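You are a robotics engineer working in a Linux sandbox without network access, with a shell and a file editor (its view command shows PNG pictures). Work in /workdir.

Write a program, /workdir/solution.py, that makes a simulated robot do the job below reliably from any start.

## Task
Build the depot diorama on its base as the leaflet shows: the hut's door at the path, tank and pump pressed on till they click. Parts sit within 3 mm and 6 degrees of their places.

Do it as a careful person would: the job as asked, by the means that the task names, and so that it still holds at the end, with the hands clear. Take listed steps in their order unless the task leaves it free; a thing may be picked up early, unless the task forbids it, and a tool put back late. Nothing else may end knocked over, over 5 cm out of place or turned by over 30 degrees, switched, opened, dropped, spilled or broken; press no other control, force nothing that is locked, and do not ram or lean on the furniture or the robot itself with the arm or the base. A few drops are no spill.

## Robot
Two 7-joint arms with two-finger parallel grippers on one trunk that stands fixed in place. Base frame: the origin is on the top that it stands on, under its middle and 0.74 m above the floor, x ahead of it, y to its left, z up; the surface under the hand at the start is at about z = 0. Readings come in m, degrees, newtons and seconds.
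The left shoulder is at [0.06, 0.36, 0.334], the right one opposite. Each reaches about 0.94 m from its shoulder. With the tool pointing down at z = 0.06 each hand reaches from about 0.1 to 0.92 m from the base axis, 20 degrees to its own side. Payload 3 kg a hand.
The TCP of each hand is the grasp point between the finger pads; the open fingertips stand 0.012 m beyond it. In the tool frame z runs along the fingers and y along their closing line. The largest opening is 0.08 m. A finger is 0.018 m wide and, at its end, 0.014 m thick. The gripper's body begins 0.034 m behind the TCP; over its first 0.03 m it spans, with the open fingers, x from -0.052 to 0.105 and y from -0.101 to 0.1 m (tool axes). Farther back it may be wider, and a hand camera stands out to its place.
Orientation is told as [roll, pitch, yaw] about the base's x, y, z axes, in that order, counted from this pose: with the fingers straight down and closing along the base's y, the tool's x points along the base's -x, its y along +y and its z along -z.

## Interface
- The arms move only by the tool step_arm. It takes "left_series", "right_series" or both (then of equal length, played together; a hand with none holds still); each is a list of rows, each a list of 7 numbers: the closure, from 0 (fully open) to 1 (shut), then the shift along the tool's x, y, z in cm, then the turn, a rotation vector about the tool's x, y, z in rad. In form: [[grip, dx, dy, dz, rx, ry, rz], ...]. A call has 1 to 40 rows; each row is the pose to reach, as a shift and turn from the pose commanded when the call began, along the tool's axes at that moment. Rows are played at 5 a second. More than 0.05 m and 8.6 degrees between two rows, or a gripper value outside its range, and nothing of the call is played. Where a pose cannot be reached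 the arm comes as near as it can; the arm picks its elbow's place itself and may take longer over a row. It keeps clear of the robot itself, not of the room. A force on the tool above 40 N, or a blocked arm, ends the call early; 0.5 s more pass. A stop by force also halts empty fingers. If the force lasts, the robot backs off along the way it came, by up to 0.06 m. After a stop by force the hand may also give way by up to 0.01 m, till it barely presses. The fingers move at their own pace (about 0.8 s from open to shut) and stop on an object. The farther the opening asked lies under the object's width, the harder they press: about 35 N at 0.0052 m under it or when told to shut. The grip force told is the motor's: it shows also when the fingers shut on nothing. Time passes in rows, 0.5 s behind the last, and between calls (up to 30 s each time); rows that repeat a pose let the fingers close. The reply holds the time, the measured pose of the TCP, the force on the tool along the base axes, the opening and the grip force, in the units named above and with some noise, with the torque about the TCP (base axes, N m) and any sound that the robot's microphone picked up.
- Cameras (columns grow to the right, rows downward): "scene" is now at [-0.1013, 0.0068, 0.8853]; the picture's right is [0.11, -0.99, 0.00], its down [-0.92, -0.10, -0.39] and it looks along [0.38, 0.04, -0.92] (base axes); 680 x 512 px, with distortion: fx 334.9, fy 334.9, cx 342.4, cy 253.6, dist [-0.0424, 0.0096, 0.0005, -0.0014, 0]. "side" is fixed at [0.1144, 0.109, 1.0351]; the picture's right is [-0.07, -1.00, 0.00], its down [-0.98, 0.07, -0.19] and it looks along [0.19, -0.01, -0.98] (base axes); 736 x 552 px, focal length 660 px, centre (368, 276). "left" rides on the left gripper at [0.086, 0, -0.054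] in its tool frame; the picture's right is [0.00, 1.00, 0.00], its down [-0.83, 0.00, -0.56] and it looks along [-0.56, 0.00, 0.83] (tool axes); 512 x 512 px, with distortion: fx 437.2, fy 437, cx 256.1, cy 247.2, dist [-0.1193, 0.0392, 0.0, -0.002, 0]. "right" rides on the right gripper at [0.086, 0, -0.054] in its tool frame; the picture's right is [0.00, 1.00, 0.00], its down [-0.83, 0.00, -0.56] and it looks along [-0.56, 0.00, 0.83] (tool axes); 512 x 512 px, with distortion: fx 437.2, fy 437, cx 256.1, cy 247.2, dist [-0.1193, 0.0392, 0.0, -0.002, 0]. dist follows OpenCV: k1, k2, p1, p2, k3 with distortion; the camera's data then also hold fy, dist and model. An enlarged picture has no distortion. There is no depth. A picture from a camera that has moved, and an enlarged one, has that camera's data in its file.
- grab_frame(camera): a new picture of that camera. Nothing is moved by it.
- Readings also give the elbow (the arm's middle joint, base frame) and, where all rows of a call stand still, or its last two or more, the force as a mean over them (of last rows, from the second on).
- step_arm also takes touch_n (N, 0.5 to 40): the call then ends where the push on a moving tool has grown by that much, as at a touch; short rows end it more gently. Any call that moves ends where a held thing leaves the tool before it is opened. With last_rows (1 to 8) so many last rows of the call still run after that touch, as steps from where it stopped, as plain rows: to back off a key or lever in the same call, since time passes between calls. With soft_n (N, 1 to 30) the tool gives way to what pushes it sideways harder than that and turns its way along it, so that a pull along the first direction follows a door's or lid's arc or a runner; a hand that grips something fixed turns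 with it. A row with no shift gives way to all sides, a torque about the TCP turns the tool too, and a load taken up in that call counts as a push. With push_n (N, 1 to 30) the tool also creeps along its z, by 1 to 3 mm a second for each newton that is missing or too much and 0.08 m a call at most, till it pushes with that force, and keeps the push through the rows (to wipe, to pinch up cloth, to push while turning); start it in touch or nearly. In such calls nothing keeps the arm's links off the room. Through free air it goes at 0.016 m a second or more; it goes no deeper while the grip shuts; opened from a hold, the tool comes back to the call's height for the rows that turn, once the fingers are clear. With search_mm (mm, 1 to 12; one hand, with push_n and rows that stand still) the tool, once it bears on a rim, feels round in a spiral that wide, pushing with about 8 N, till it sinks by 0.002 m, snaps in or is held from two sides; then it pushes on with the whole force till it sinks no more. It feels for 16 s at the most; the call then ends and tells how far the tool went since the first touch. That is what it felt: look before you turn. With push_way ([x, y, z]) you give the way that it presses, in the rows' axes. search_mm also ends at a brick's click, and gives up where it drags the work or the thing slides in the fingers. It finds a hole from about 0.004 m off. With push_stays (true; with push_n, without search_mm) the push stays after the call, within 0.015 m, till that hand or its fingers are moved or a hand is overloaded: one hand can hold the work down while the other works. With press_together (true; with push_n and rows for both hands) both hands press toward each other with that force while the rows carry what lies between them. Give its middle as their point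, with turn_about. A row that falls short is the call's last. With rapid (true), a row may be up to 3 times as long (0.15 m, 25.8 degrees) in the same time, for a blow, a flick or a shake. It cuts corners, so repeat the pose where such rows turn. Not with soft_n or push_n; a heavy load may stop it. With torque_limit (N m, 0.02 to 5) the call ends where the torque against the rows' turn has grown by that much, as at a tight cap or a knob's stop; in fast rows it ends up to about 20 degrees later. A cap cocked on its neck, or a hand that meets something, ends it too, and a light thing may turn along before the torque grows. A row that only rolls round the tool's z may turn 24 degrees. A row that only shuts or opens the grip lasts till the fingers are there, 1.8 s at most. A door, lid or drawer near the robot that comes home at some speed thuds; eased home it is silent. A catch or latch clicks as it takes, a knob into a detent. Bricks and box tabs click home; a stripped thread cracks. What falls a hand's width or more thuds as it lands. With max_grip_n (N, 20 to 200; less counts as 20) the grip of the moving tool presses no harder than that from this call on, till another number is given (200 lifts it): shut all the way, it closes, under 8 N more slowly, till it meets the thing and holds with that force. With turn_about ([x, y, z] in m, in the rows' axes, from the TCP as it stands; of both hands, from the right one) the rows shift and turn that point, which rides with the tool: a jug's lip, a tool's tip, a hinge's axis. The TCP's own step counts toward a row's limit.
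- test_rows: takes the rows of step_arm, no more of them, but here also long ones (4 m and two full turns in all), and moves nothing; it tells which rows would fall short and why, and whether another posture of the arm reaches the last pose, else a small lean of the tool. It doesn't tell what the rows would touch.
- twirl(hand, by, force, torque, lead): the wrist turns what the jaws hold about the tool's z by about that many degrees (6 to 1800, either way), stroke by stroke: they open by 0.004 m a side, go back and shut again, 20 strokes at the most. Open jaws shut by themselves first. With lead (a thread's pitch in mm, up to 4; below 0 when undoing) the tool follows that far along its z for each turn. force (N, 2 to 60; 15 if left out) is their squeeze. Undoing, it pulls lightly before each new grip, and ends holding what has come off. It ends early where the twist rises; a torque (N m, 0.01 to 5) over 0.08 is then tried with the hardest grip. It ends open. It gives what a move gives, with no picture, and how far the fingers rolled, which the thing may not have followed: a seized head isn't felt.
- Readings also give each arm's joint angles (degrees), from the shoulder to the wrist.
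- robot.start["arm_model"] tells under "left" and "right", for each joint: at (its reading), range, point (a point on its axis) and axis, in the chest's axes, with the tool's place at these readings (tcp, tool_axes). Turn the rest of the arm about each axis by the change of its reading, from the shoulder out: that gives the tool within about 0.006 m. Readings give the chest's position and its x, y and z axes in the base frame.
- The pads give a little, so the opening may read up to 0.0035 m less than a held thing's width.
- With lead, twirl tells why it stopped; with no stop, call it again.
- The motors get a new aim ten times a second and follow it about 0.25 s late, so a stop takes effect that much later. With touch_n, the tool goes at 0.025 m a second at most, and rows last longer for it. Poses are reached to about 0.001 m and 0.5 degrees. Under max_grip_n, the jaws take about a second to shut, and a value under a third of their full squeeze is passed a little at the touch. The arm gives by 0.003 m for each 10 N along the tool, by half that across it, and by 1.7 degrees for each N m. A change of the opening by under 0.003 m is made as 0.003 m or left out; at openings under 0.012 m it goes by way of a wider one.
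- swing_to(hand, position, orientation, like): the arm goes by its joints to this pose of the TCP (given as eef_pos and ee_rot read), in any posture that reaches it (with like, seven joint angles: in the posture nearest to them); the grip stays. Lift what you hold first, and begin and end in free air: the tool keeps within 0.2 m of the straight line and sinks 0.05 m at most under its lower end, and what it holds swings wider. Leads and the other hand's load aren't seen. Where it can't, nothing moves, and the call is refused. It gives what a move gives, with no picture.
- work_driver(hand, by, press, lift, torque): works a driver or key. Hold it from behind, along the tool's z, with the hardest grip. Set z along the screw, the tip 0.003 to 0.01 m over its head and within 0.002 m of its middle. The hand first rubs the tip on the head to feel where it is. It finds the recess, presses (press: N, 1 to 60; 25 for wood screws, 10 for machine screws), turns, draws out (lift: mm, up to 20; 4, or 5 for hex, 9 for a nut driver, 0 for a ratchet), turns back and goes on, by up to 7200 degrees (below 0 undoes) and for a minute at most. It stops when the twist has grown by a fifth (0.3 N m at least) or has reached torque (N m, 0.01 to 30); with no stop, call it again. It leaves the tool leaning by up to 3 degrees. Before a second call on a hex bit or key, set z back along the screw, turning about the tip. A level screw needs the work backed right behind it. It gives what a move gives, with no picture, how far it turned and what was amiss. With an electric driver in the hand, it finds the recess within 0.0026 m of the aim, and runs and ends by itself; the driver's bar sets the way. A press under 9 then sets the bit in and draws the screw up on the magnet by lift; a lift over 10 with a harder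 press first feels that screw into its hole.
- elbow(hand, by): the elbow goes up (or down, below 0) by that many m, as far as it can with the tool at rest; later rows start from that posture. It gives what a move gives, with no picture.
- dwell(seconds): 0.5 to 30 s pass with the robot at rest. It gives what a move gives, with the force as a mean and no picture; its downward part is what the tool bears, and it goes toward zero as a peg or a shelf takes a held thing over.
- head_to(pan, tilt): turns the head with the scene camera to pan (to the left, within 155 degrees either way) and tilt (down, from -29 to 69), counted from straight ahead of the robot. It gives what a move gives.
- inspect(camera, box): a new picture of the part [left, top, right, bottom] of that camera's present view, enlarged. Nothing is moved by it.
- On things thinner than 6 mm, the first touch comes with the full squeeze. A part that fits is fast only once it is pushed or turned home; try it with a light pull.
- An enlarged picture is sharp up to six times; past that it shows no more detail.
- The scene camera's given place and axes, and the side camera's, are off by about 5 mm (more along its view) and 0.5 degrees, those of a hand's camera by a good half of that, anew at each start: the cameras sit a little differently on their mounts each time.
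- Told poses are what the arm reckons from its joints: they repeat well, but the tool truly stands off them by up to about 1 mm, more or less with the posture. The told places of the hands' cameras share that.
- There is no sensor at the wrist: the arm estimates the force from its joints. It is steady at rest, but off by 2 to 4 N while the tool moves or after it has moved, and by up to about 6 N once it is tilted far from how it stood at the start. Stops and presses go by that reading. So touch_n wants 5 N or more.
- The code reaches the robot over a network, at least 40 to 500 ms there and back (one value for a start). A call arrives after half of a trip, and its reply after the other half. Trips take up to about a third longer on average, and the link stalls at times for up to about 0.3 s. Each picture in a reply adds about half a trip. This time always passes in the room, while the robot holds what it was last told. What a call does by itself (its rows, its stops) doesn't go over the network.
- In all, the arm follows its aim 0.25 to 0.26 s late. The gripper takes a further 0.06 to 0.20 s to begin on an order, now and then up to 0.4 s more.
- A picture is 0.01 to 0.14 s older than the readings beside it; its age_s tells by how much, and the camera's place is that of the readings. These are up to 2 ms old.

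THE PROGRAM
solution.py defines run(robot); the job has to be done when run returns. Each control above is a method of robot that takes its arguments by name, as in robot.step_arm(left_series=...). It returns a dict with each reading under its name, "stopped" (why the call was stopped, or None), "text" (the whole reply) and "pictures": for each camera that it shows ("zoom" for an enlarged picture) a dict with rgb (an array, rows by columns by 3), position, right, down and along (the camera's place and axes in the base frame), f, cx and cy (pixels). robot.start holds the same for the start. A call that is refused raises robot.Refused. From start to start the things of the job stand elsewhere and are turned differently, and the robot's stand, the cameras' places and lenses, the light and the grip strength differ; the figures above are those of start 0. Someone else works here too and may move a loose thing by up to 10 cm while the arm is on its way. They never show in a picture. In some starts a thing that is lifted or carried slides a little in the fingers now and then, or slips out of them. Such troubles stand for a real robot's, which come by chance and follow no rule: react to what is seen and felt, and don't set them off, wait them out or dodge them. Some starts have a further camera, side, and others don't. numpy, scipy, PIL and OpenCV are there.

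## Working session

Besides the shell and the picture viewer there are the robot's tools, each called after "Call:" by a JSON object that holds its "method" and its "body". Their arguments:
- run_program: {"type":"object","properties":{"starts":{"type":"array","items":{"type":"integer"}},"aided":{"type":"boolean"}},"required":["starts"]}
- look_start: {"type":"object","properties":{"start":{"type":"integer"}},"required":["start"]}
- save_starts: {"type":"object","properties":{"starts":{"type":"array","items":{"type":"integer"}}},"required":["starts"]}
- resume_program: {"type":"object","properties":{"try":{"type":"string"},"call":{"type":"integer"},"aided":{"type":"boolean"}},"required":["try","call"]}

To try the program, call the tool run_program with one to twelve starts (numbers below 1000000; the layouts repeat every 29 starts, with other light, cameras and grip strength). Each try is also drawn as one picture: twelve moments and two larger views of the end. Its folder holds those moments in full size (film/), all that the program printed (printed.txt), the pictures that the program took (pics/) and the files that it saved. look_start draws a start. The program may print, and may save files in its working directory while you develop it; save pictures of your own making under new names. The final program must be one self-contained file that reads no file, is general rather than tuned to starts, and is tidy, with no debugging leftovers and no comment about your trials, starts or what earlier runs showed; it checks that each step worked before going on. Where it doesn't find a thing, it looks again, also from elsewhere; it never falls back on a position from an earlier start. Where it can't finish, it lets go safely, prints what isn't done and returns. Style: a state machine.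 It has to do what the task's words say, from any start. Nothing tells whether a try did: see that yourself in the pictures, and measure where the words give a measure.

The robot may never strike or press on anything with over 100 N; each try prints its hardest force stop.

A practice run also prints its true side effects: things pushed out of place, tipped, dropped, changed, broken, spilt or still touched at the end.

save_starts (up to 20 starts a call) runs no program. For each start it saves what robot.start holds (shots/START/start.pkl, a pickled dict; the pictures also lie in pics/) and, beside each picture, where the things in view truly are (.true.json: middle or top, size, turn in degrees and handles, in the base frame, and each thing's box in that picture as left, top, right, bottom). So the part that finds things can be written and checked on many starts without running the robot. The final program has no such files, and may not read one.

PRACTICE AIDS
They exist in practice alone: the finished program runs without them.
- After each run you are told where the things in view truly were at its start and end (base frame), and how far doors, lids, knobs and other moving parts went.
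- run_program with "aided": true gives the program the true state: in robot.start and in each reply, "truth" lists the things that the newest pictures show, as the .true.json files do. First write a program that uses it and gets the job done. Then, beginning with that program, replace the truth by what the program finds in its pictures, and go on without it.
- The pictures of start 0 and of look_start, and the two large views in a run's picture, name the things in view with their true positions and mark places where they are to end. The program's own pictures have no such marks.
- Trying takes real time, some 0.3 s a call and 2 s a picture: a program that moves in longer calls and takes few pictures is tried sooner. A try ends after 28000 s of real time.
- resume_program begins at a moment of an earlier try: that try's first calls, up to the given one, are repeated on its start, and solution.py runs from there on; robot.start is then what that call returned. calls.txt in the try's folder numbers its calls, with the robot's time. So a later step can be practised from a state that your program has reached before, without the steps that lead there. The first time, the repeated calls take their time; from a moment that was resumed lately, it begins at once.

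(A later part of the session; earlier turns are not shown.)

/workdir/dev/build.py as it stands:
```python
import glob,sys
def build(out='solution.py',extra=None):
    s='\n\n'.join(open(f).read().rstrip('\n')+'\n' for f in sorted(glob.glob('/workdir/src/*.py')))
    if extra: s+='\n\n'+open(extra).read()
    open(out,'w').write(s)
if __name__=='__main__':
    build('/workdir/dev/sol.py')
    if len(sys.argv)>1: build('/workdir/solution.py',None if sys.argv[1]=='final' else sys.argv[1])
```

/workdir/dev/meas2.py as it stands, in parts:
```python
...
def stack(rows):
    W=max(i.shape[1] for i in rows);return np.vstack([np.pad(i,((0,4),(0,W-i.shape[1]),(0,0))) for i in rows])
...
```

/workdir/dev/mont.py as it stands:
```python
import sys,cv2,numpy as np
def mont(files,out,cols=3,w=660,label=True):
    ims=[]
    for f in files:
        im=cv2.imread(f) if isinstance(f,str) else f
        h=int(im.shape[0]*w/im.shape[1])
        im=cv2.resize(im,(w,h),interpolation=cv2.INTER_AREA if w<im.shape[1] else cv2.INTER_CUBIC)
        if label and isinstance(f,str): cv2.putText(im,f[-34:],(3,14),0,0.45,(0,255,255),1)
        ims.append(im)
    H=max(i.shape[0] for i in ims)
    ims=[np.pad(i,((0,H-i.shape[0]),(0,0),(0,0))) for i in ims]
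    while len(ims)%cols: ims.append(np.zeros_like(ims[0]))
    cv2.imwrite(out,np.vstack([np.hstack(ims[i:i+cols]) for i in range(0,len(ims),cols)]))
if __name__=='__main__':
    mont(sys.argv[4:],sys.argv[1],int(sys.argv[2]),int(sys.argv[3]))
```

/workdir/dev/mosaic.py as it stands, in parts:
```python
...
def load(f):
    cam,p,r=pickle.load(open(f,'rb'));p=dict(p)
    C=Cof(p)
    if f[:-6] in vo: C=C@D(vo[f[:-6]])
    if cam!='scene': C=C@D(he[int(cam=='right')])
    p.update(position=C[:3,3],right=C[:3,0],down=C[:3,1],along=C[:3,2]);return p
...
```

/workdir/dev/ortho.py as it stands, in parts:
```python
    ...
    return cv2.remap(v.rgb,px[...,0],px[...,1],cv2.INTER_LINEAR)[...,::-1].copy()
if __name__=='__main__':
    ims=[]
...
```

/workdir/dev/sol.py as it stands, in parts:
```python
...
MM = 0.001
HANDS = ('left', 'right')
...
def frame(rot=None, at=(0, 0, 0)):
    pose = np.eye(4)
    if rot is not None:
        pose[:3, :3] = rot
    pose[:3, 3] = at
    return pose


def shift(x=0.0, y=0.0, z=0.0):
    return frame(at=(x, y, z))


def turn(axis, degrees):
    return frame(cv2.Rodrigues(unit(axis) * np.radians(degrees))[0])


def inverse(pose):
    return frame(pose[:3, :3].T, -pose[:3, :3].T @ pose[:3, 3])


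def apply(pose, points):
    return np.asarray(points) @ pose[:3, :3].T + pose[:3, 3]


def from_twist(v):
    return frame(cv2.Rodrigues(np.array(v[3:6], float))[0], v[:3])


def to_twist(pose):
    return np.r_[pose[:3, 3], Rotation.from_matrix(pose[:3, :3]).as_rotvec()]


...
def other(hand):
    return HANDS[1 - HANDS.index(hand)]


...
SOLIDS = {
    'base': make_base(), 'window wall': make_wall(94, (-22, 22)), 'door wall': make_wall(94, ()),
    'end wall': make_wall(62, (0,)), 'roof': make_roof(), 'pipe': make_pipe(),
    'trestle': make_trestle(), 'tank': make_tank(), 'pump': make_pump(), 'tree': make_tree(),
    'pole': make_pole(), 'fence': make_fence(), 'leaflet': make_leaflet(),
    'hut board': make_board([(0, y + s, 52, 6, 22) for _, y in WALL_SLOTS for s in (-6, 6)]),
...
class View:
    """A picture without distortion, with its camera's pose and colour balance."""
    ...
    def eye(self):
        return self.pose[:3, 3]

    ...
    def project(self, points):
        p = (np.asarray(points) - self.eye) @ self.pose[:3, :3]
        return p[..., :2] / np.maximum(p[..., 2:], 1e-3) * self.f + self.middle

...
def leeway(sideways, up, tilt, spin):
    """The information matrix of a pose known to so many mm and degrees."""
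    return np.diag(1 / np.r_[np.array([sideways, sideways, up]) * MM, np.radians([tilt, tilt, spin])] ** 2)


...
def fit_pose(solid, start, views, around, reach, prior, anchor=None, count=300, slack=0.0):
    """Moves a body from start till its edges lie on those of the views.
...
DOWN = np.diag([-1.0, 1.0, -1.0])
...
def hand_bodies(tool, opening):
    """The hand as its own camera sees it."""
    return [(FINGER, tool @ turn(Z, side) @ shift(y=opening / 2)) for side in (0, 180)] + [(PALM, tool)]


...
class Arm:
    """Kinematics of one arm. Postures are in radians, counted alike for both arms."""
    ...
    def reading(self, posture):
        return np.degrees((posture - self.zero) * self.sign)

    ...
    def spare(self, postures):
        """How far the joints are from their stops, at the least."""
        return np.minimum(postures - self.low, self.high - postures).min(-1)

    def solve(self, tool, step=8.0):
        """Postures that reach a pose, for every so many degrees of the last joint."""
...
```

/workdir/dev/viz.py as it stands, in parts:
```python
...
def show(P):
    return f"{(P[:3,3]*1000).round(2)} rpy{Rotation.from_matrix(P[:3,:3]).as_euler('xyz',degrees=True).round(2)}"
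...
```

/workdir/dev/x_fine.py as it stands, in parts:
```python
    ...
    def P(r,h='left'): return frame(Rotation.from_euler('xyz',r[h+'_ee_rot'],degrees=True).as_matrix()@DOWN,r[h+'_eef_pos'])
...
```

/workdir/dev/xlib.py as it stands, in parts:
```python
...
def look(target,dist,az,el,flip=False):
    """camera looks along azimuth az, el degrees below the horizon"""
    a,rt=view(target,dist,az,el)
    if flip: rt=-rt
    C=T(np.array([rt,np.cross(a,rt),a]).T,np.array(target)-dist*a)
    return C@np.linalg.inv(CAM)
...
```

View /tmp/m1.png

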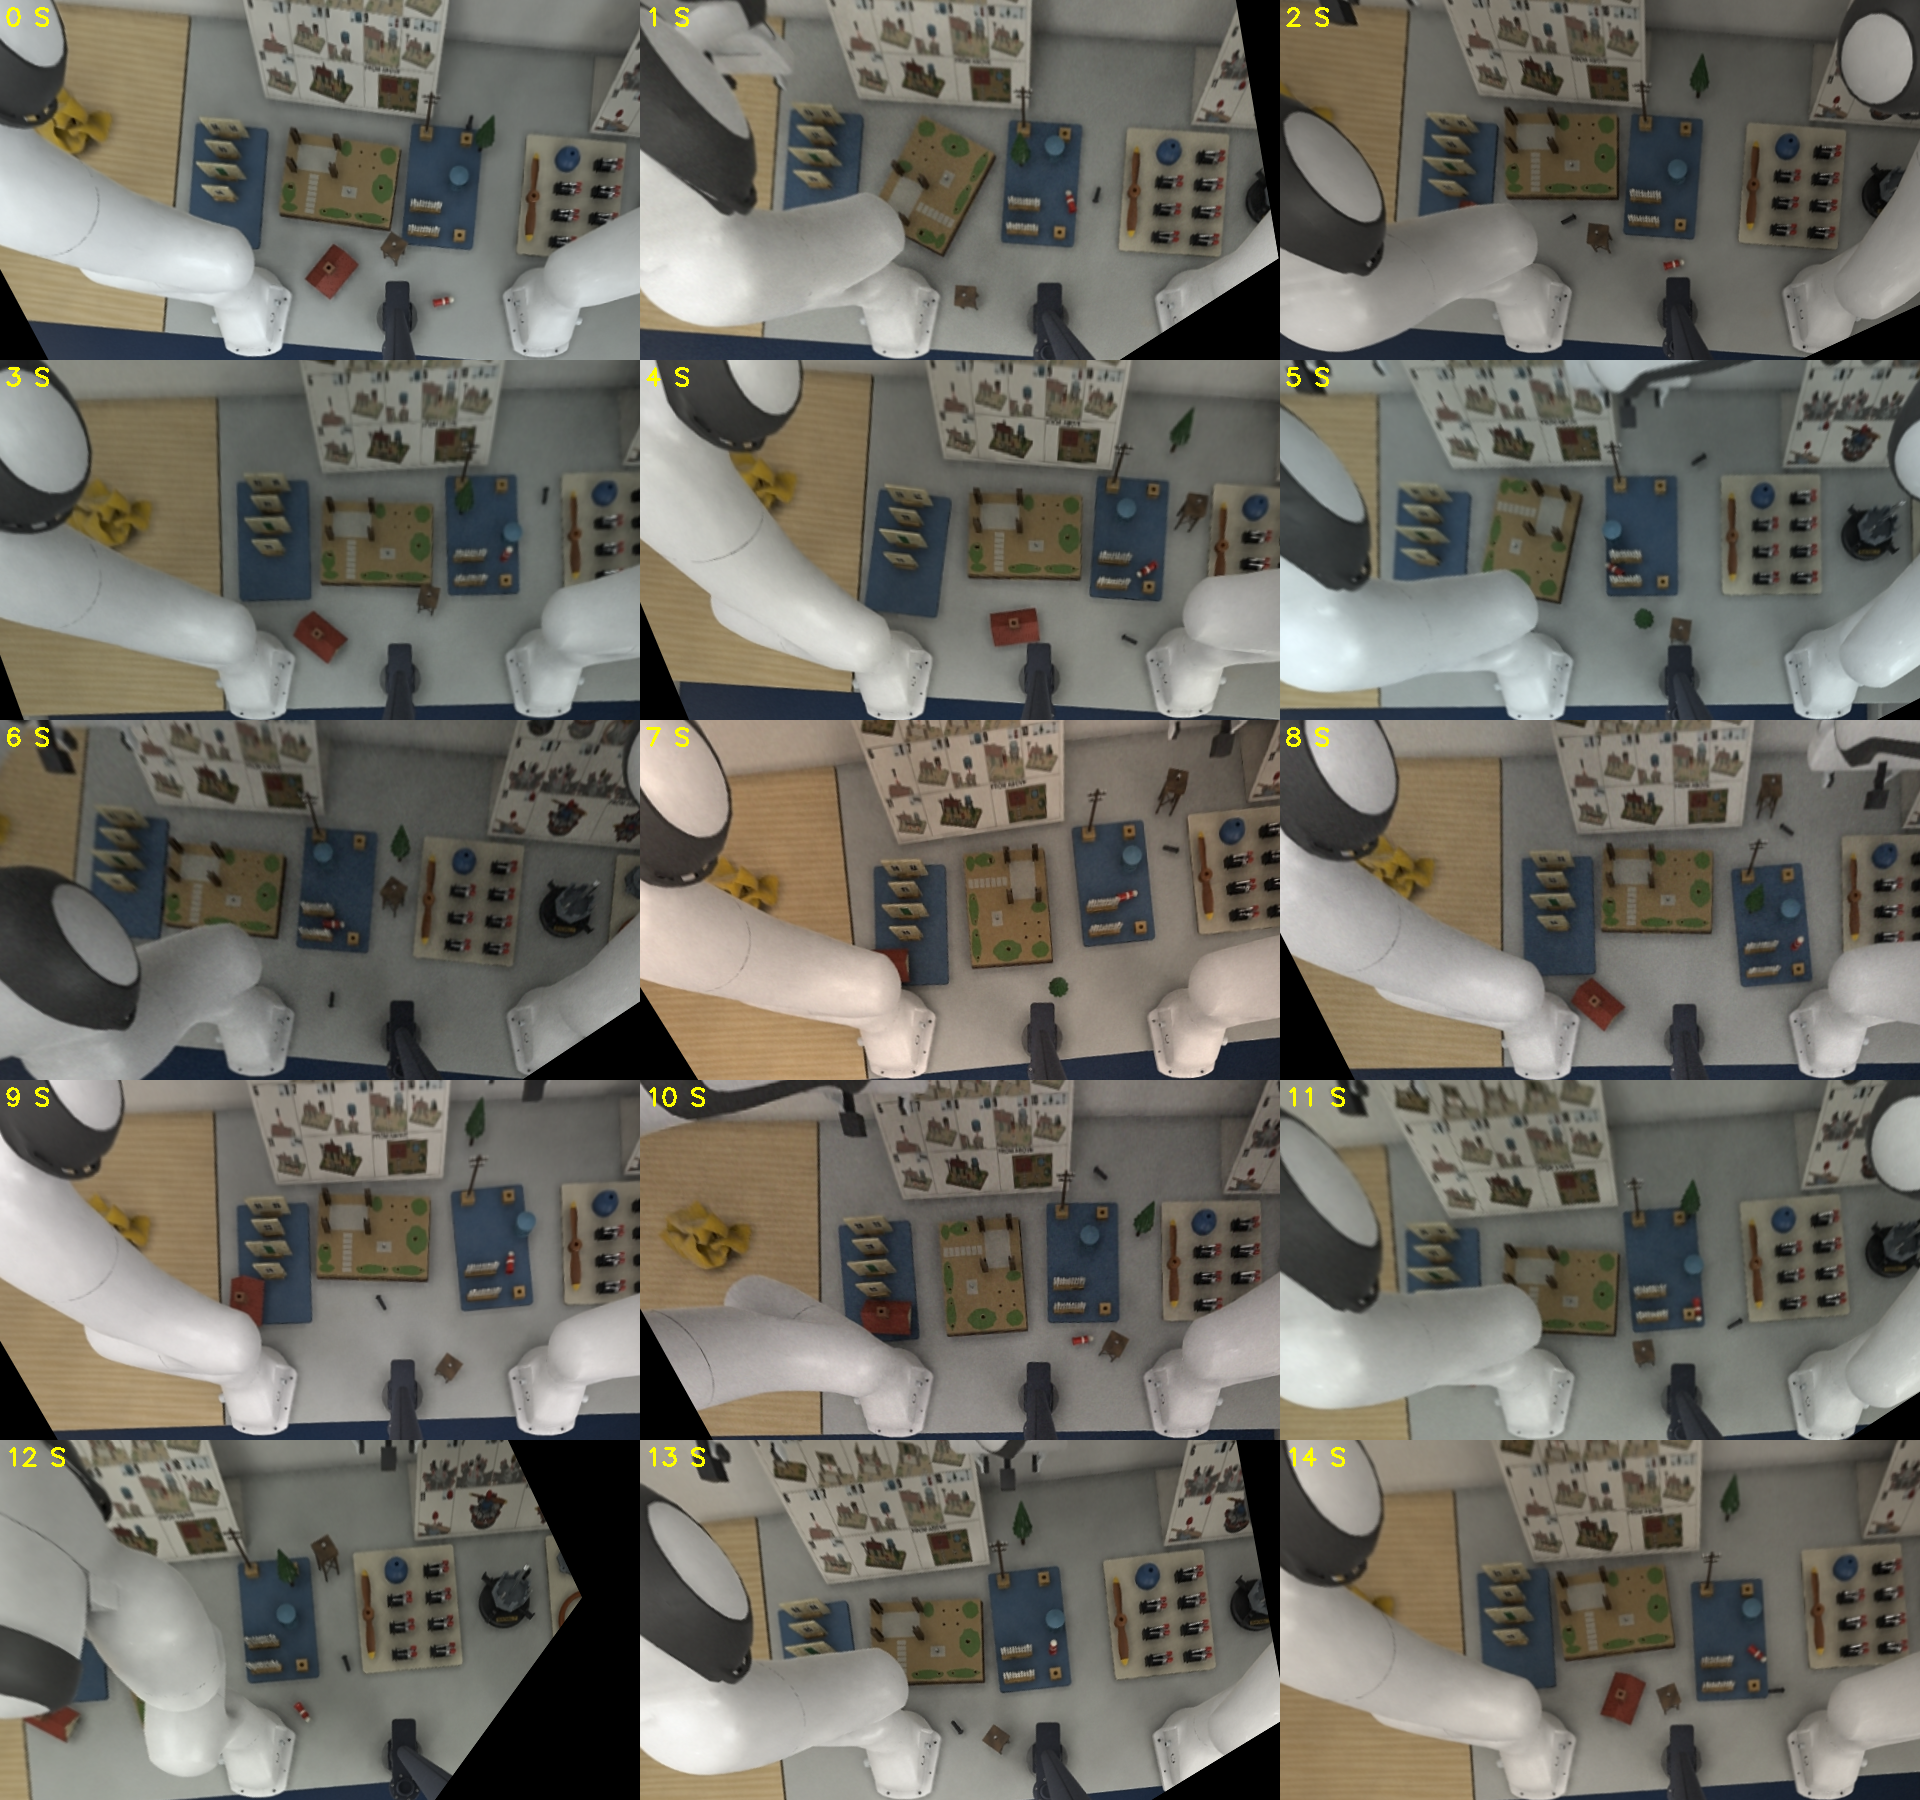

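```bash
cd /workdir && cat > src/e_rig.py <<'E'
# ------------------------------------------------------------ the controls

FULL_OPENING = 0.08


class Trouble(Exception):
    """A step did not go as it should."""


class Rig:
    """The robot's controls in terms of poses, with its latest readings."""

    def __init__(self, robot):
        self.robot, self.readings = robot, dict(robot.start)
        self.arms = {hand: Arm(hand, robot.start) for hand in HANDS}
        self.closure = {hand: max(0.0, 1 - self.opening(hand) / FULL_OPENING) for hand in HANDS}
        self.lens = {camera: View(robot.start['pictures'][camera]) for camera in HANDS + ('scene',)}
        self.mount = {hand: inverse(self.tool(hand)) @ self.lens[hand].told for hand in HANDS}
        self.correction = {camera: np.eye(4) for camera in self.lens}

    def call(self, control, **arguments):
        try:
            reply = getattr(self.robot, control)(**arguments)
        except self.robot.Refused as refusal:
            raise Trouble(f'{control} was refused: {refusal}') from None
        self.readings.update(reply)
        return reply

    def tool(self, hand):
        rot = Rotation.from_euler('xyz', self.readings[hand + '_ee_rot'], degrees=True).as_matrix()
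        return frame(rot @ DOWN, self.readings[hand + '_eef_pos'])

    def posture(self, hand):
        return self.arms[hand].posture(self.readings[hand + '_joint angles'])

    def opening(self, hand):
        return self.readings[hand + '_opening']

    def force(self, hand):
        return np.array(self.readings[hand + '_force'])

    def glide(self, hand, poses, pace=0.02, **options):
        """Moves the tool in straight lines through poses, by pace (m) a row. Tells why it stopped, if it did."""
        back = inverse(self.tool(hand))
        rows, last = [], np.zeros(6)
        for pose in poses:
            goal = to_twist(back @ pose)
            way, angle = np.linalg.norm((goal - last).reshape(2, 3), axis=1)
            count = int(max(way / pace, angle / min(0.13, 8 * pace))) + 1
            rows += list(np.linspace(last, goal, count + 1)[1:])
            last = goal
        done = np.eye(4)
        for first in range(0, len(rows), 40):
            steps = [to_twist(inverse(done) @ from_twist(row)) for row in rows[first:first + 40]]
            series = [[self.closure[hand], *(100 * s[:3]).tolist(), *s[3:].tolist()] for s in steps]
            stopped = self.call('step_arm', **{hand + '_series': series}, **options)['stopped']
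            if stopped:
                return stopped
            done = done @ from_twist(steps[-1])
        return None

    def set_jaws(self, hand, *openings, **options):
        """Takes the fingers through these openings with the tool at rest."""
        closures = [float(np.clip(1 - opening / FULL_OPENING, 0, 1)) for opening in openings]
        self.closure[hand] = closures[-1]
        self.call('step_arm', **{hand + '_series': [[c] + [0.0] * 6 for c in closures + closures[-1:]]}, **options)

    def swing(self, hand, posture):
        arm = self.arms[hand]
        tool = arm.tool(posture)
        angles = Rotation.from_matrix(tool[:3, :3] @ DOWN).as_euler('xyz', degrees=True)
        return self.call('swing_to', hand=hand, position=tool[:3, 3].tolist(), orientation=angles.tolist(),
                         like=arm.reading(posture).tolist())['stopped']

    def view(self, camera, points=None):
        """A new picture; with points, enlarged on them. The head is enlarged as it last looked."""
        lens = self.lens[camera]
        if points is not None:
            if camera in HANDS:
                lens.pose = self.tool(camera) @ self.mount[camera] @ self.correction[camera]
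            pixels = np.clip(lens.project(points), 0, lens.size)
            share = np.clip((np.ptp(pixels, axis=0) / lens.size).max() + 0.04, 0.17, 1)
            if share < 0.85:
                half = share * lens.size / 2
                middle = np.clip((pixels.min(0) + pixels.max(0)) / 2, half, lens.size - half)
                box = np.r_[middle - half, middle + half].round().astype(int).tolist()
                return View(self.call('inspect', camera=camera, box=box)['pictures']['zoom'], self.correction[camera])
        picture = self.call('grab_frame', camera=camera)['pictures'][camera]
        self.lens[camera] = View(picture, self.correction[camera])
        return View(picture, self.correction[camera])
E
cat > dev/x_show.py <<'E'
def run(robot):
    import pickle,sys,time
    sys.path.insert(0,'/workdir/dev')
    from xlib import look
    rig=Rig(robot);he,_=pickle.load(open('/workdir/dev/ba.pkl','rb'));W=pickle.load(open('/workdir/dev/W0.pkl','rb'))
    rig.correction.update(left=from_twist(he[0]),right=from_twist(he[1]))
    def go(h,T):
        a=rig.arms[h];S=a.solve(T);q=rig.posture(h)
        if not len(S): print('no ik',h,T[:3,3]);return False
        c=np.abs(S-q).sum(1)*.3+np.abs(S[:,2])+3*np.maximum(0,.4-a.spare(S))
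        for i in np.argsort(c)[:4]:
            try:
                s=rig.swing(h,S[i])
                if s: print('stopped',s)
                return True
            except Trouble as t: print(t)
        return False
    def shot(cam,tag,pts,h=None):
        v=rig.view(cam,pts);cv2.imwrite(tag+'.png',v.rgb[...,::-1])
        pickle.dump((cam,v.picture,{k:x for k,x in rig.readings.items() if k not in('pictures','text')}),open(tag+'.pkl','wb'))
    def down(p,yaw=0): return frame(at=p)@turn(Z,yaw)@frame(DOWN)
    go('right',down([.35,-.4,.4]))
    for i,z in enumerate((.1,.4,.7)):
        if go('left',look([0,0,z],.42,-150,(40,20,0)[i],flip=True)): shot('left',f'mast{i}',None)
    go('left',down([.35,.4,.4]))
    for name,kind,h,z,w in (('door wall','door wall','left',42,5),('roof','roof','left',40,22),('trestle','trestle','right',80,46),('tank','tank','right',24,45),('tree','tree','right',100,20),('pole','pole','right',122,7),('fence2','fence','right',40,5),('pump','pump','right',0,17),('pipe','pipe','right',0,10)):
        t0=time.time()
        o=other(h);s=SOLIDS[kind];P=W[name];sg=1 if h=='left' else -1
        if kind in('pump','pipe'):
            c=apply(P,[0,0,.02]);c[2]=.0145;yaw=np.degrees(np.arctan2(P[1,2],P[0,2]))
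        else: c=apply(P,[0,0,z*MM]);yaw=np.degrees(np.arctan2(P[1,0],P[0,0]))
        want={'door wall':90,'roof':-40,'trestle':150,'tank':20,'tree':-5,'pole':85,'fence2':85,'pump':100,'pipe':-20}[name]
        step={'trestle':90,'tank':1,'tree':1}.get(kind,180);yaw+=round((want-yaw)/step)*step
        if kind=='tree': yaw=60
        G=down(c,yaw);up=G.copy();up[2,3]=.3
        if not go(h,up): continue
        rig.set_jaws(h,(w+16)*MM)
        print(rig.glide(h,[shift(z=.03)@G]),end=' ');shot(h,name+'_pre',None)
        print(rig.glide(h,[G],.005,touch_n=8),end=' ');rig.set_jaws(h,(w+4)*MM,0);got=rig.tool(h)
        print(name,rig.opening(h),rig.readings[h+'_grasp_force'],rig.force(h),end=' ')
        print(rig.glide(h,[shift(z=.03)@got],.005),rig.force(h),rig.glide(h,[up]),rig.opening(h));shot(h,name+'_own',None)
        H=inverse(got)@P
        S=np.array([.36,0,.36]);go(o,look(S,.25,sg*90,0))
        lying=kind in('pump','pipe')
        for i,(yw,tl) in enumerate(((0,0),(-sg*90,0),(0,60)) if not lying else ((0,70),(-sg*90,20),(sg*90,20))):
            T=turn(X,-sg*tl)@down([0,0,0],yw);T[:3,3]=S-(T@H)[:3,:3]@s.centre-T[:3,:3]@H[:3,3]
            if go(h,T):
                shot(o,f'{name}_{i}',apply(rig.tool(h)@H,s.centre+(s.outer-s.centre)*1.05))
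                if kind in('pole','tree','trestle') and i<2: shot(o,f'{name}_{i}z',apply(rig.tool(h)@H,s.outer[s.outer[:,2]<.04]))
        go(o,down([.35,-sg*.4,.4]));go(h,up)
        print('back',rig.glide(h,[shift(z=.03)@got]),rig.glide(h,[got],.004,touch_n=7),(to_twist(inverse(got)@rig.tool(h))*1000).round(1),round(time.time()-t0),rig.readings['clock'])
        rig.set_jaws(h,(w+16)*MM);rig.glide(h,[up]);go(h,down([.35,sg*.4,.4]))
E
python3 dev/build.py dev/x_show.py
```

```text
(no output)
```

Call:
{"method": "run_program", "body": {"starts": [0]}}

```text
start 0: the program ran to its end; ended at 414 s after 222 calls; force stops 0; side effects: none; picture: runs/009_start0/film.png
truly, at the start (base frame, m): diorama base middle [0.341, 0.143, 0.034], turned -98.0 degrees; door wall middle [0.353, 0.423, 0.036], turned -94.0 degrees; window wall middle [0.457, 0.416, 0.036], turned -94.0 degrees; end wall middle [0.302, 0.427, 0.036], turned -94.0 degrees; end wall middle [0.405, 0.42, 0.036], turned -94.0 degrees; hut roof middle [0.118, 0.164, 0.024], turned 141.0 degrees; stove pipe middle [0.491, -0.18, 0.011], turned 25.0 degrees; tower trestle middle [0.16, 0.008, 0.048], turned 146.0 degrees; telegraph pole middle [0.458, -0.071, 0.078], turned -95.0 degrees; fir tree middle [0.423, -0.205, 0.071], turned 12.0 degrees; picket fence middle [0.214, -0.064, 0.033], turned -95.0 degrees; picket fence middle [0.274, -0.069, 0.033], turned -95.0 degrees; water tank middle [0.342, -0.148, 0.029], turned 160.0 degrees; fuel pump middle [0.045, -0.116, 0.009], turned -166.0 degrees; diorama leaflet middle [0.622, 0.11, 0.133], turned -97.0 degrees; yard parts board middle [0.332, -0.112, 0.012], turned -95.0 degrees
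truly, at the end (base frame, m): diorama base middle [0.341, 0.143, 0.034], turned -98.0 degrees; door wall middle [0.352, 0.423, 0.036], turned -94.0 degrees; window wall middle [0.457, 0.416, 0.036], turned -94.0 degrees; end wall middle [0.301, 0.427, 0.036], turned -94.0 degrees; end wall middle [0.405, 0.42, 0.036], turned -94.0 degrees; hut roof middle [0.118, 0.164, 0.024], turned 141.0 degrees; stove pipe middle [0.49, -0.18, 0.011], turned 25.0 degrees; tower trestle middle [0.161, 0.008, 0.048], turned 146.0 degrees; telegraph pole middle [0.458, -0.071, 0.078], turned -95.0 degrees; fir tree middle [0.423, -0.205, 0.071], turned 12.0 degrees; picket fence middle [0.214, -0.063, 0.033], turned -95.0 degrees; picket fence middle [0.274, -0.069, 0.033], turned -95.0 degrees; water tank middle [0.342, -0.148, 0.029], turned 160.0 degrees; fuel pump middle [0.045, -0.116, 0.009], turned -166.0 degrees; nose case middle [0.398, -0.422, 0.024], turned -95.0 degrees; engine cylinder middle [0.32, -0.416, 0.024], turned -95.0 degrees
None None door wall 0.0051 34.8 [-1.1 -4.4  2.6] None [-0.4 -1.9  0.3] None 0.0051
back None None [ 0.1  0.4 -0.  -1.7  1.7 -5.2] 45 54.7
None None roof 0.0 27.5 [-0.8 -0.1  3.5] None [-0.8 -0.5 -0.1] None 0.0
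back None None [-0.2  0.8 -0.2 -1.7 -0.  -3.5] 22 93.2
None None trestle 0.0453 35.6 [-0.7 -1.9  2.3] None [-1.6  0.3 -0.8] None 0.0453
back None None [ 0.1 -0.3 -0.9 -0.   1.7  3.5] 46 138.1
None None tank 0.0451 35.3 [-0.3  0.1  1.9] None [-0.8 -0.2  0.4] None 0.0451
back None None [ 0.   0.  -0.1 -3.5 -7.  -1.8] 39 182.7
None None tree 0.0207 34.9 [0.3 0.  0.6] None [-0.7 -0.1  0.9] None 0.0207
back None None [-0.2 -0.4  0.   1.7 -3.5 -1.7] 41 225.6
None None pole 0.0069 34.9 [-0.2 -1.3  2.7] None [-2.2 -0.9  1.2] None 0.0069
back None None [-0.1  0.2 -0.1 -1.8 -3.5 -1.8] 43 268.9
None None fence2 0.0044 35.3 [-1.5 -0.1  2.5] None [-0.9  0.   0.5] None 0.0044
back None None [ 0.1 -0.1 -0.3  0.   0.   0. ] 51 313.8
None None pump 0.0 24.6 [-2.1 -0.3  0.3] None [-0.8  0.3  0.9] None 0.0
back None None [-0.4  0.4 -0.4  0.  -1.7 -0. ] 30 359.9
None None pipe 0.009 35.0 [-0.6 -0.8  1. ] None [-0.6  1.   0. ] None 0.009
back None None [ 0.   0.   0.  -5.2 -1.7 -0. ] 42 407.4
```

```bash
cd /workdir/runs/009_start0 && ls *.png | tr '\n' ' ' && python3 ../../dev/mont.py /tmp/m1.png 4 480 "door wall_0.png" "door wall_1.png" "door wall_own.png" roof_pre.png tree_0.png tree_own.png pole_0.png pole_1.png fence2_0.png fence2_1.png tank_0.png tank_2.png
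```

```text
door wall_0.png door wall_1.png door wall_2.png door wall_own.png door wall_pre.png fence2_0.png fence2_1.png fence2_2.png fence2_own.png fence2_pre.png film.png mast0.png mast1.png mast2.png pipe_0.png pipe_1.png pipe_2.png pipe_own.png pipe_pre.png pole_0.png pole_0z.png pole_1.png pole_1z.png pole_2.png pole_own.png pole_pre.png pump_0.png pump_1.png pump_2.png pump_own.png pump_pre.png roof_0.png roof_1.png roof_2.png roof_own.png roof_pre.png tank_0.png tank_1.png tank_2.png tank_own.png tank_pre.png tree_0.png tree_0z.png tree_1.png tree_1z.png tree_2.png tree_own.png tree_pre.png trestle_0.png trestle_0z.png trestle_1.png trestle_1z.png trestle_2.png trestle_own.png trestle_pre.png 
```

View /tmp/m1.png

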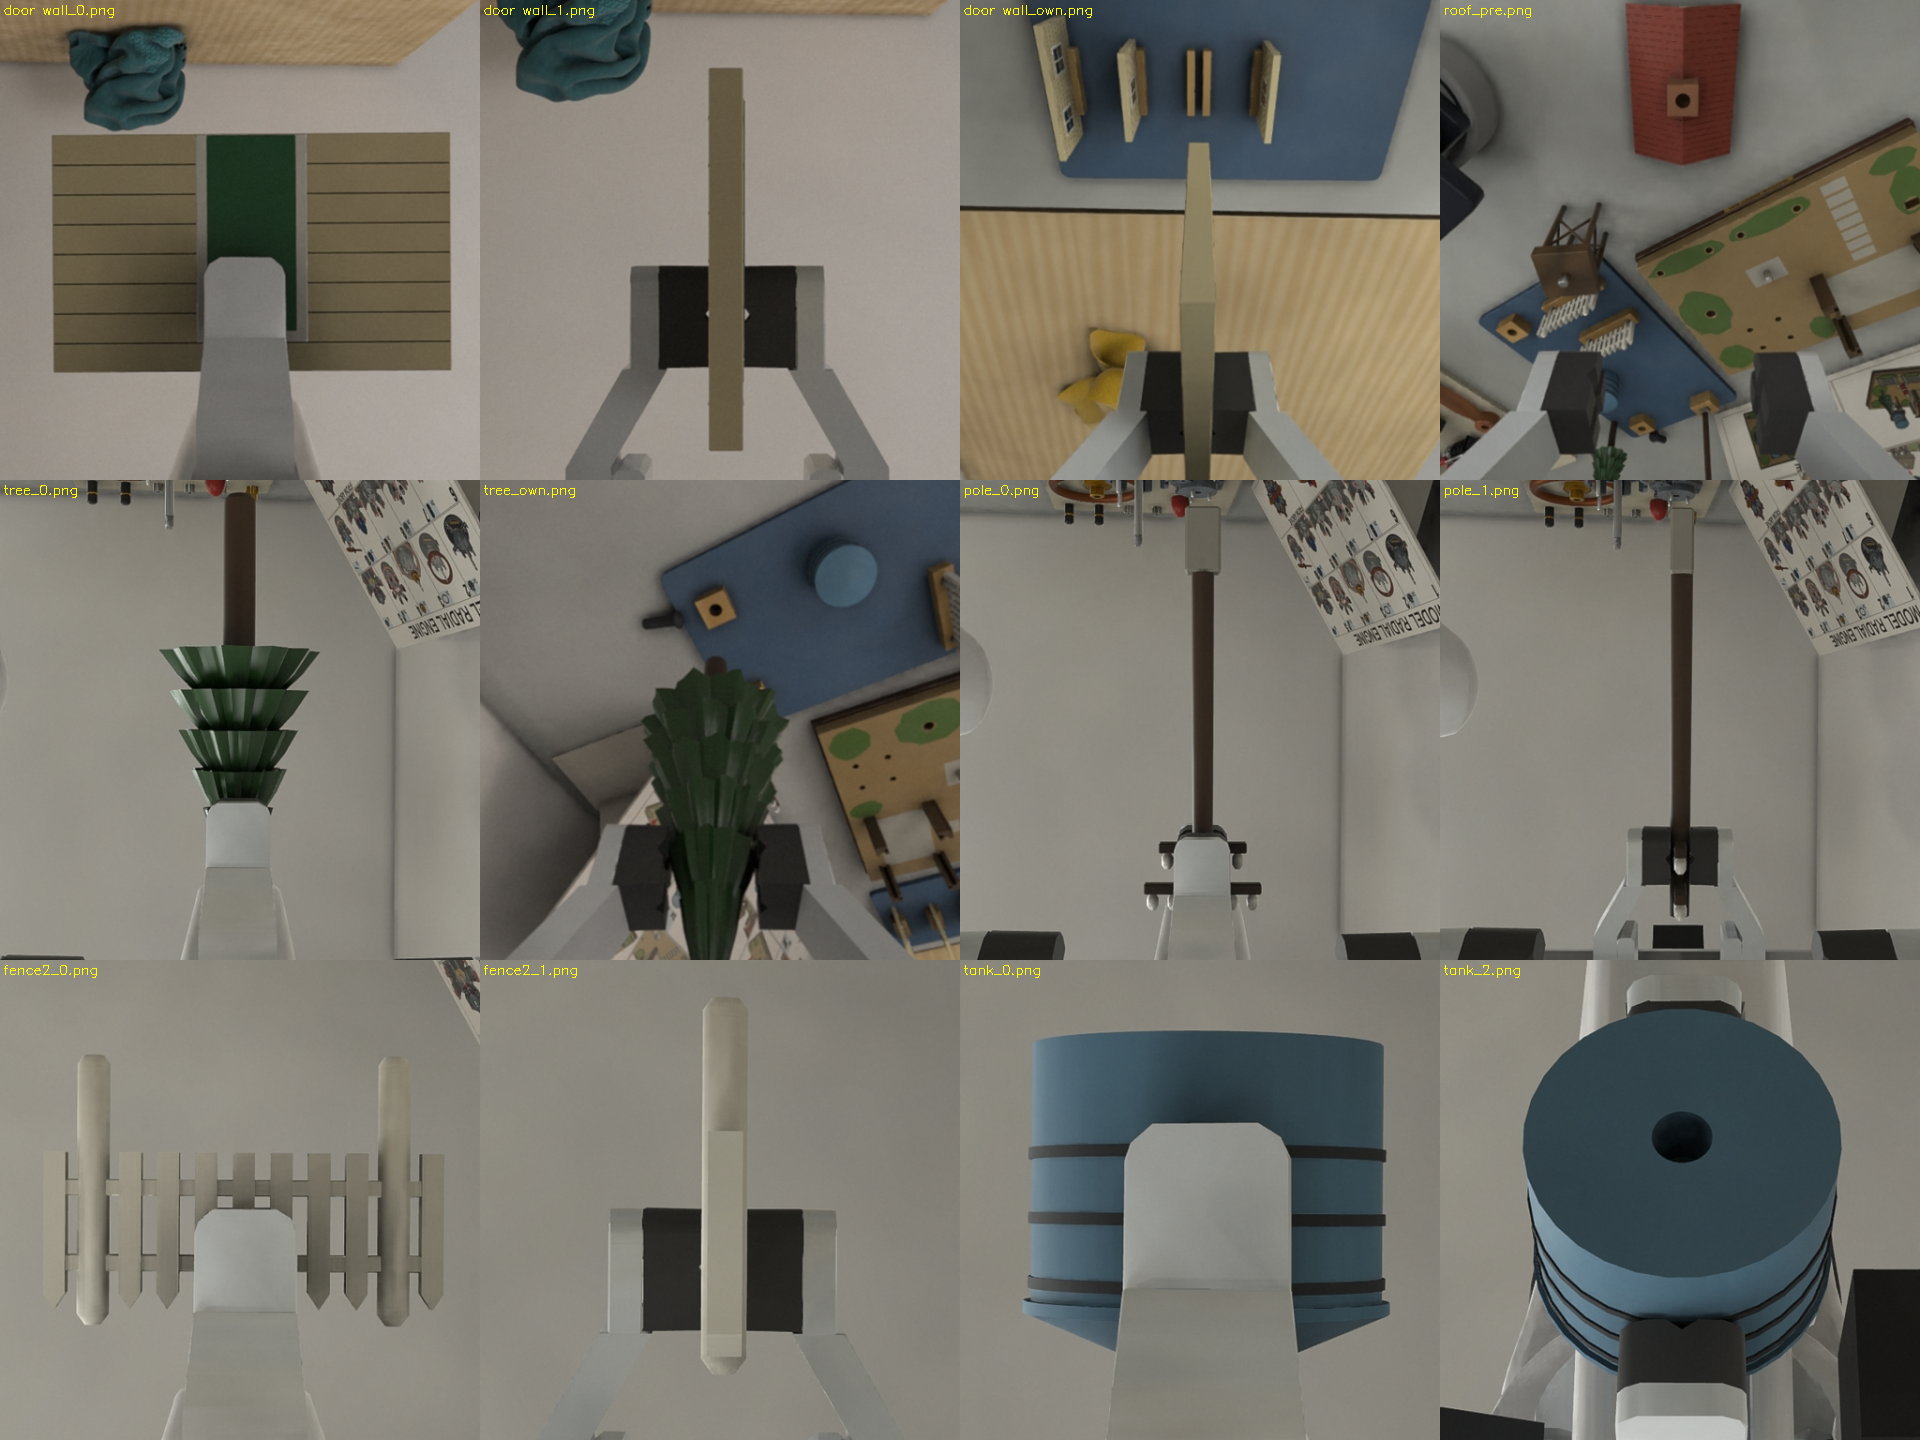

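```bash
cd /workdir/runs/009_start0 && sed -n 33,42p calls.txt | cut -c1-260; python3 - <<'E'
import pickle
for n in ('roof_pre','roof_own','pump_pre','pump_own'):
    c,p,r=pickle.load(open(n+'.pkl','rb'));print(n,r[c+'_eef_pos'],r[c+'_ee_rot'],r[c+'_joint angles'],r[c+'_elbow'])
print({k:v for k,v in r.items() if k!='arm_model'}); print({k:v for k,v in p.items() if k!='rgb'})
E
python3 ../../dev/mont.py /tmp/m1.png 4 400 mast0.png mast1.png mast2.png trestle_0.png
```

```text
33 65.4 s step_arm
34 66.2 s step_arm
35 66.3 s grab_frame
36 67.3 s step_arm
37 68.1 s step_arm
38 69.8 s step_arm
39 71.6 s step_arm
40 72.4 s step_arm
41 72.5 s grab_frame
42 75.7 s swing_to
roof_pre [0.1184, 0.1633, 0.2846] [0.0, 0.0, -39.2] [32.2, -86.5, 38.8, 173.7, 38.7, 91.4, -3.1] [-0.2308, 0.4819, 0.4171]
roof_own [0.1181, 0.1635, 0.3004] [-0.1, 0.0, -39.2] [30.7, -86.5, 36.6, 171.6, 36.7, 93.2, -3.5] [-0.233, 0.477, 0.419]
pump_pre [0.0442, -0.1082, 0.1729] [0.1, 0.3, 102.0] [36.5, -98.6, 79.4, 173.7, 80.2, 100.0, -59.3] [-0.2409, -0.4822, 0.3017]
pump_own [0.0437, -0.1099, 0.2995] [0.2, 0.0, 102.0] [36.5, -84.5, 47.6, 164.9, 47.7, 94.9, -54.4] [-0.2251, -0.4951, 0.419]
{'stopped': None, 'clock': 335.5, 'left_eef_pos': [0.35, 0.4, 0.4], 'left_ee_rot': [0.1, -0.1, 0.1], 'left_force': [-0.6, -2.4, 2.5], 'left_torque': [0.19, -0.02, -0.03], 'left_opening': 0.038, 'left_grasp_force': 0.0, 'left_joint angles': [-13.6, -50.0, 4.4, 151.1, 3.4, 78.8, -11.3], 'left_elbow': [-0.1219, 0.3091, 0.6001], 'right_eef_pos': [0.0437, -0.1099, 0.2995], 'right_ee_rot': [0.2, 0.0, 102.0], 'right_force': [-1.0, -0.1, 1.1], 'right_torque': [-0.05, 0.0, -0.04], 'right_opening': 0.0, 'right_grasp_force': 24.5, 'right_joint angles': [36.5, -84.5, 47.6, 164.9, 47.7, 94.9, -54.4], 'right_elbow': [-0.2251, -0.4951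, 0.419], 'chest position': [0.0001, 0.0001, 0.334], 'chest axes': [[1.0, 0.0, 0.0], [0.0, 1.0, 0.0], [0.0, 0.0, 1.0]], 'head pan, tilt': [6.5, 67.4], 'taken': '', 'left_mean force': [-0.56, -2.44, 2.45], 'right_mean force': [-2.0, -0.31, 0.3], "left joints allow a turn about the tool's z of": [220.0, -50.0], '2.55 times; it has an f, cx and cy of its own': '', '3.39 times; it has an f, cx and cy of its own': '', '2.33 times; it has an f, cx and cy of its own': '', 'left hand out of reach, approached as far as the arm can': "row 1 (row 1: the arm would meet the robot's body; short by 0.005 m and 0.0 degrees)", '1.88 times; it has an f, cx and cy of its own': '', '2.32 times; it has an f, cx and cy of its own': '', '1.92 times; it has an f, cx and cy of its own': '', "right joints allow a turn about the tool's z of": [180.0, -250.0], '2.50 times; it has an f, cx and cy of its own': '', '5.30 times; it has an f, cx and cy of its own': '', '5.31 times; it has an f, cx and cy of its own': '', '2.98 times; it has an f, cx and cy of its own': '', '4.86 times; it has an f, cx and cy of its own': '', '4.77 times; it has an f, cx and cy of its own': '', '4.14 times; it has an f, cx and cy of its own': '', '1.99 times; it has an f, cx and cy of its own': '', '5.01 times; it has an f, cx and cy of its own': '', '4.99 times; it has an f, cx and cy of its own': '', '3.34 times; it has an f, cx and cy of its own': '', '1.79 times; it has an f, cx and cy of its own': '', '5.75 times; it has an f, cx and cy of its own': '', '1.76 times; it has an f, cx and cy of its own': '', '3.03 times; it has an f, cx and cy of its own': '', '3.27 times; it has an f, cx and cy of its own': '', '4.07 times; it has an f, cx and cy of its own': '', '3.26 times; it has an f, cx and cy of its own': '', 'right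 hand out of reach, approached as far as the arm can': 'row 4 (row 4: joint 2, 4 at its end (1 is at the shoulder); short by 0.006 m and 0.0 degrees)'}
{'position': array([ 0.062 , -0.1936,  0.3535]), 'right': array([-0.9782, -0.2079,  0.0034]), 'down': array([-0.17  ,  0.8086,  0.5632]), 'along': array([-0.1199,  0.5504, -0.8263]), 'f': 437.2, 'cx': 256.1, 'cy': 247.2, 'fy': 437.0, 'dist': array([-0.1193,  0.0392,  0.    , -0.002 ,  0.    ]), 'model': 'radial', 'age_s': 0.037}
```

View /tmp/m1.png

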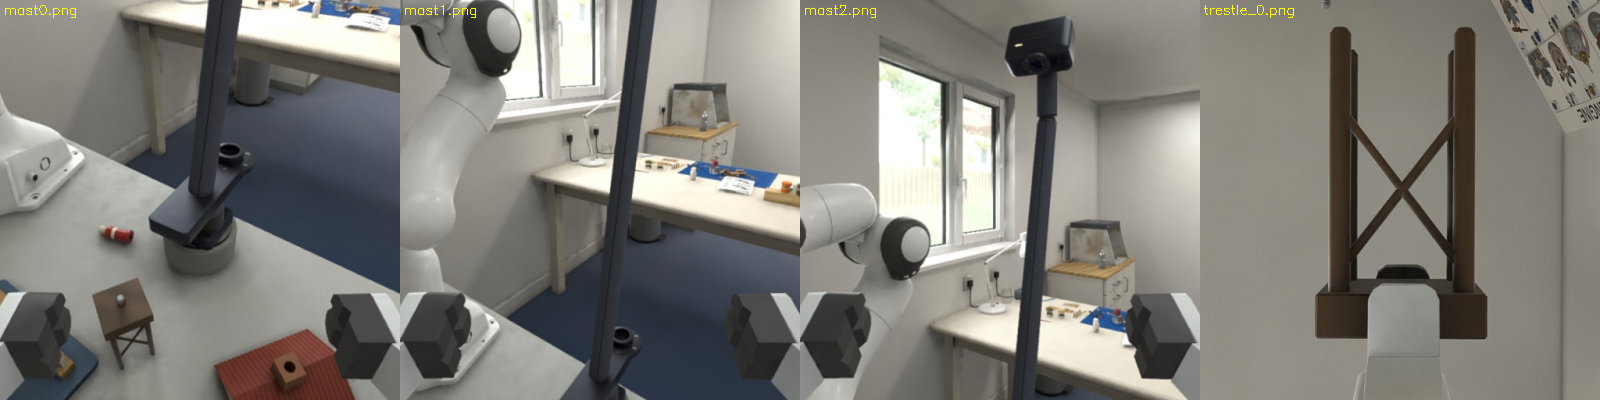

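```bash
cd /workdir
cat > dev/side.py <<'E'
from viz import *
he,_=pickle.load(open('dev/ba.pkl','rb'));W=pickle.load(open('dev/W0.pkl','rb'))
def load(f):
    cam,p,r=pickle.load(open(f,'rb'));return View(p,from_twist(he[int(cam=='right')]),1.3),r,cam
def tool(r,h): return frame(Rotation.from_euler('xyz',r[h+'_ee_rot'],degrees=True).as_matrix()@DOWN,r[h+'_eef_pos'])
def rect(v,P,x0,x1,z0,z1,s,g=5):
    xs=np.arange(x0,x1,s);zs=np.arange(z1,z0,-s)
    Q=np.stack(np.broadcast_arrays(xs[None],0,zs[:,None]),-1)*MM
    px=v.project(apply(P,Q)).astype(np.float32)
    im=np.clip(cv2.remap(v.rgb,px[...,0],px[...,1],cv2.INTER_CUBIC)[...,::-1]*1.5,0,255).astype(np.uint8).copy();ov=im.copy()
    for x in np.arange(np.ceil(x0/g)*g,x1,g): u=int(round((x-x0)/s));cv2.line(ov,(u,0),(u,9999),(255,255,0),1);cv2.putText(im,f'{x:.0f}',(u-6,10),0,.35,(0,255,255),1)
    for z in np.arange(np.ceil(z0/g)*g,z1,g): u=int(round((z1-z)/s));cv2.line(ov,(0,u),(9999,u),(255,255,0),1);cv2.putText(im,f'{z:.0f}',(0,u+3),0,.35,(0,255,255),1)
    return cv2.addWeighted(im,.8,ov,.2,0)
if __name__=='__main__':
  ims=[]
  for n,k,z,ext in (('tree','tree',100,(-50,50,-3,97)),('pole','pole',122,(-22,22,100,144)),('pole','pole',122,(-15,15,-3,27)),('fence2','fence',40,(-40,16,-3,53)),('tank','tank',24,(-25,25,-3,47)),('trestle','trestle',80,(-50,50,-3,97))):
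    v,r,cam=load(f'runs/009_start0/{n}_0{"z" if ext[3]==27 else ""}.pkl');T=tool(r,other(cam));P=T@frame(DOWN)@shift(z=-z*MM)
    pr=leeway(3,3,2,2);pr[1,1]=1/(.001)**2
    vs=[load(f'runs/009_start0/{n}_0.pkl')[0],v]
    f=fit_pose(SOLIDS[k],P,vs,hand_bodies(T,r[other(cam)+'_opening']),.003,pr);print(n,f.quality,show(inverse(P)@f.pose))
    Q=f.pose@shift(y=.017) if k=='trestle' else f.pose
    ims.append(rect(v,Q,*ext,(ext[1]-ext[0])/640,5 if ext[1]>40 else 2))
  mont(ims,'/tmp/m1.png',3,640)
E
python3 dev/side.py
```

```text
tree 0.2555688860769749 [ 0.32  0.36 -5.6 ] rpy[0.57 0.31 0.1 ]
pole 0.6790229742485168 [ 0.51  1.8  -2.21] rpy[0.87 0.28 0.82]
pole 0.5923709481421564 [ 0.79  1.09 -2.34] rpy[ 0.25  0.05 -1.68]
fence2 0.3363633637700068 [ 0.15  1.33 -2.66] rpy[-0.39  0.22 -0.35]
tank 0.2642912892064444 [ 0.99 -1.09  0.14] rpy[-4.36 -0.01  2.61]
trestle 0.639053658037259 [ 0.43  0.47 -3.51] rpy[0.36 0.15 0.48]
```

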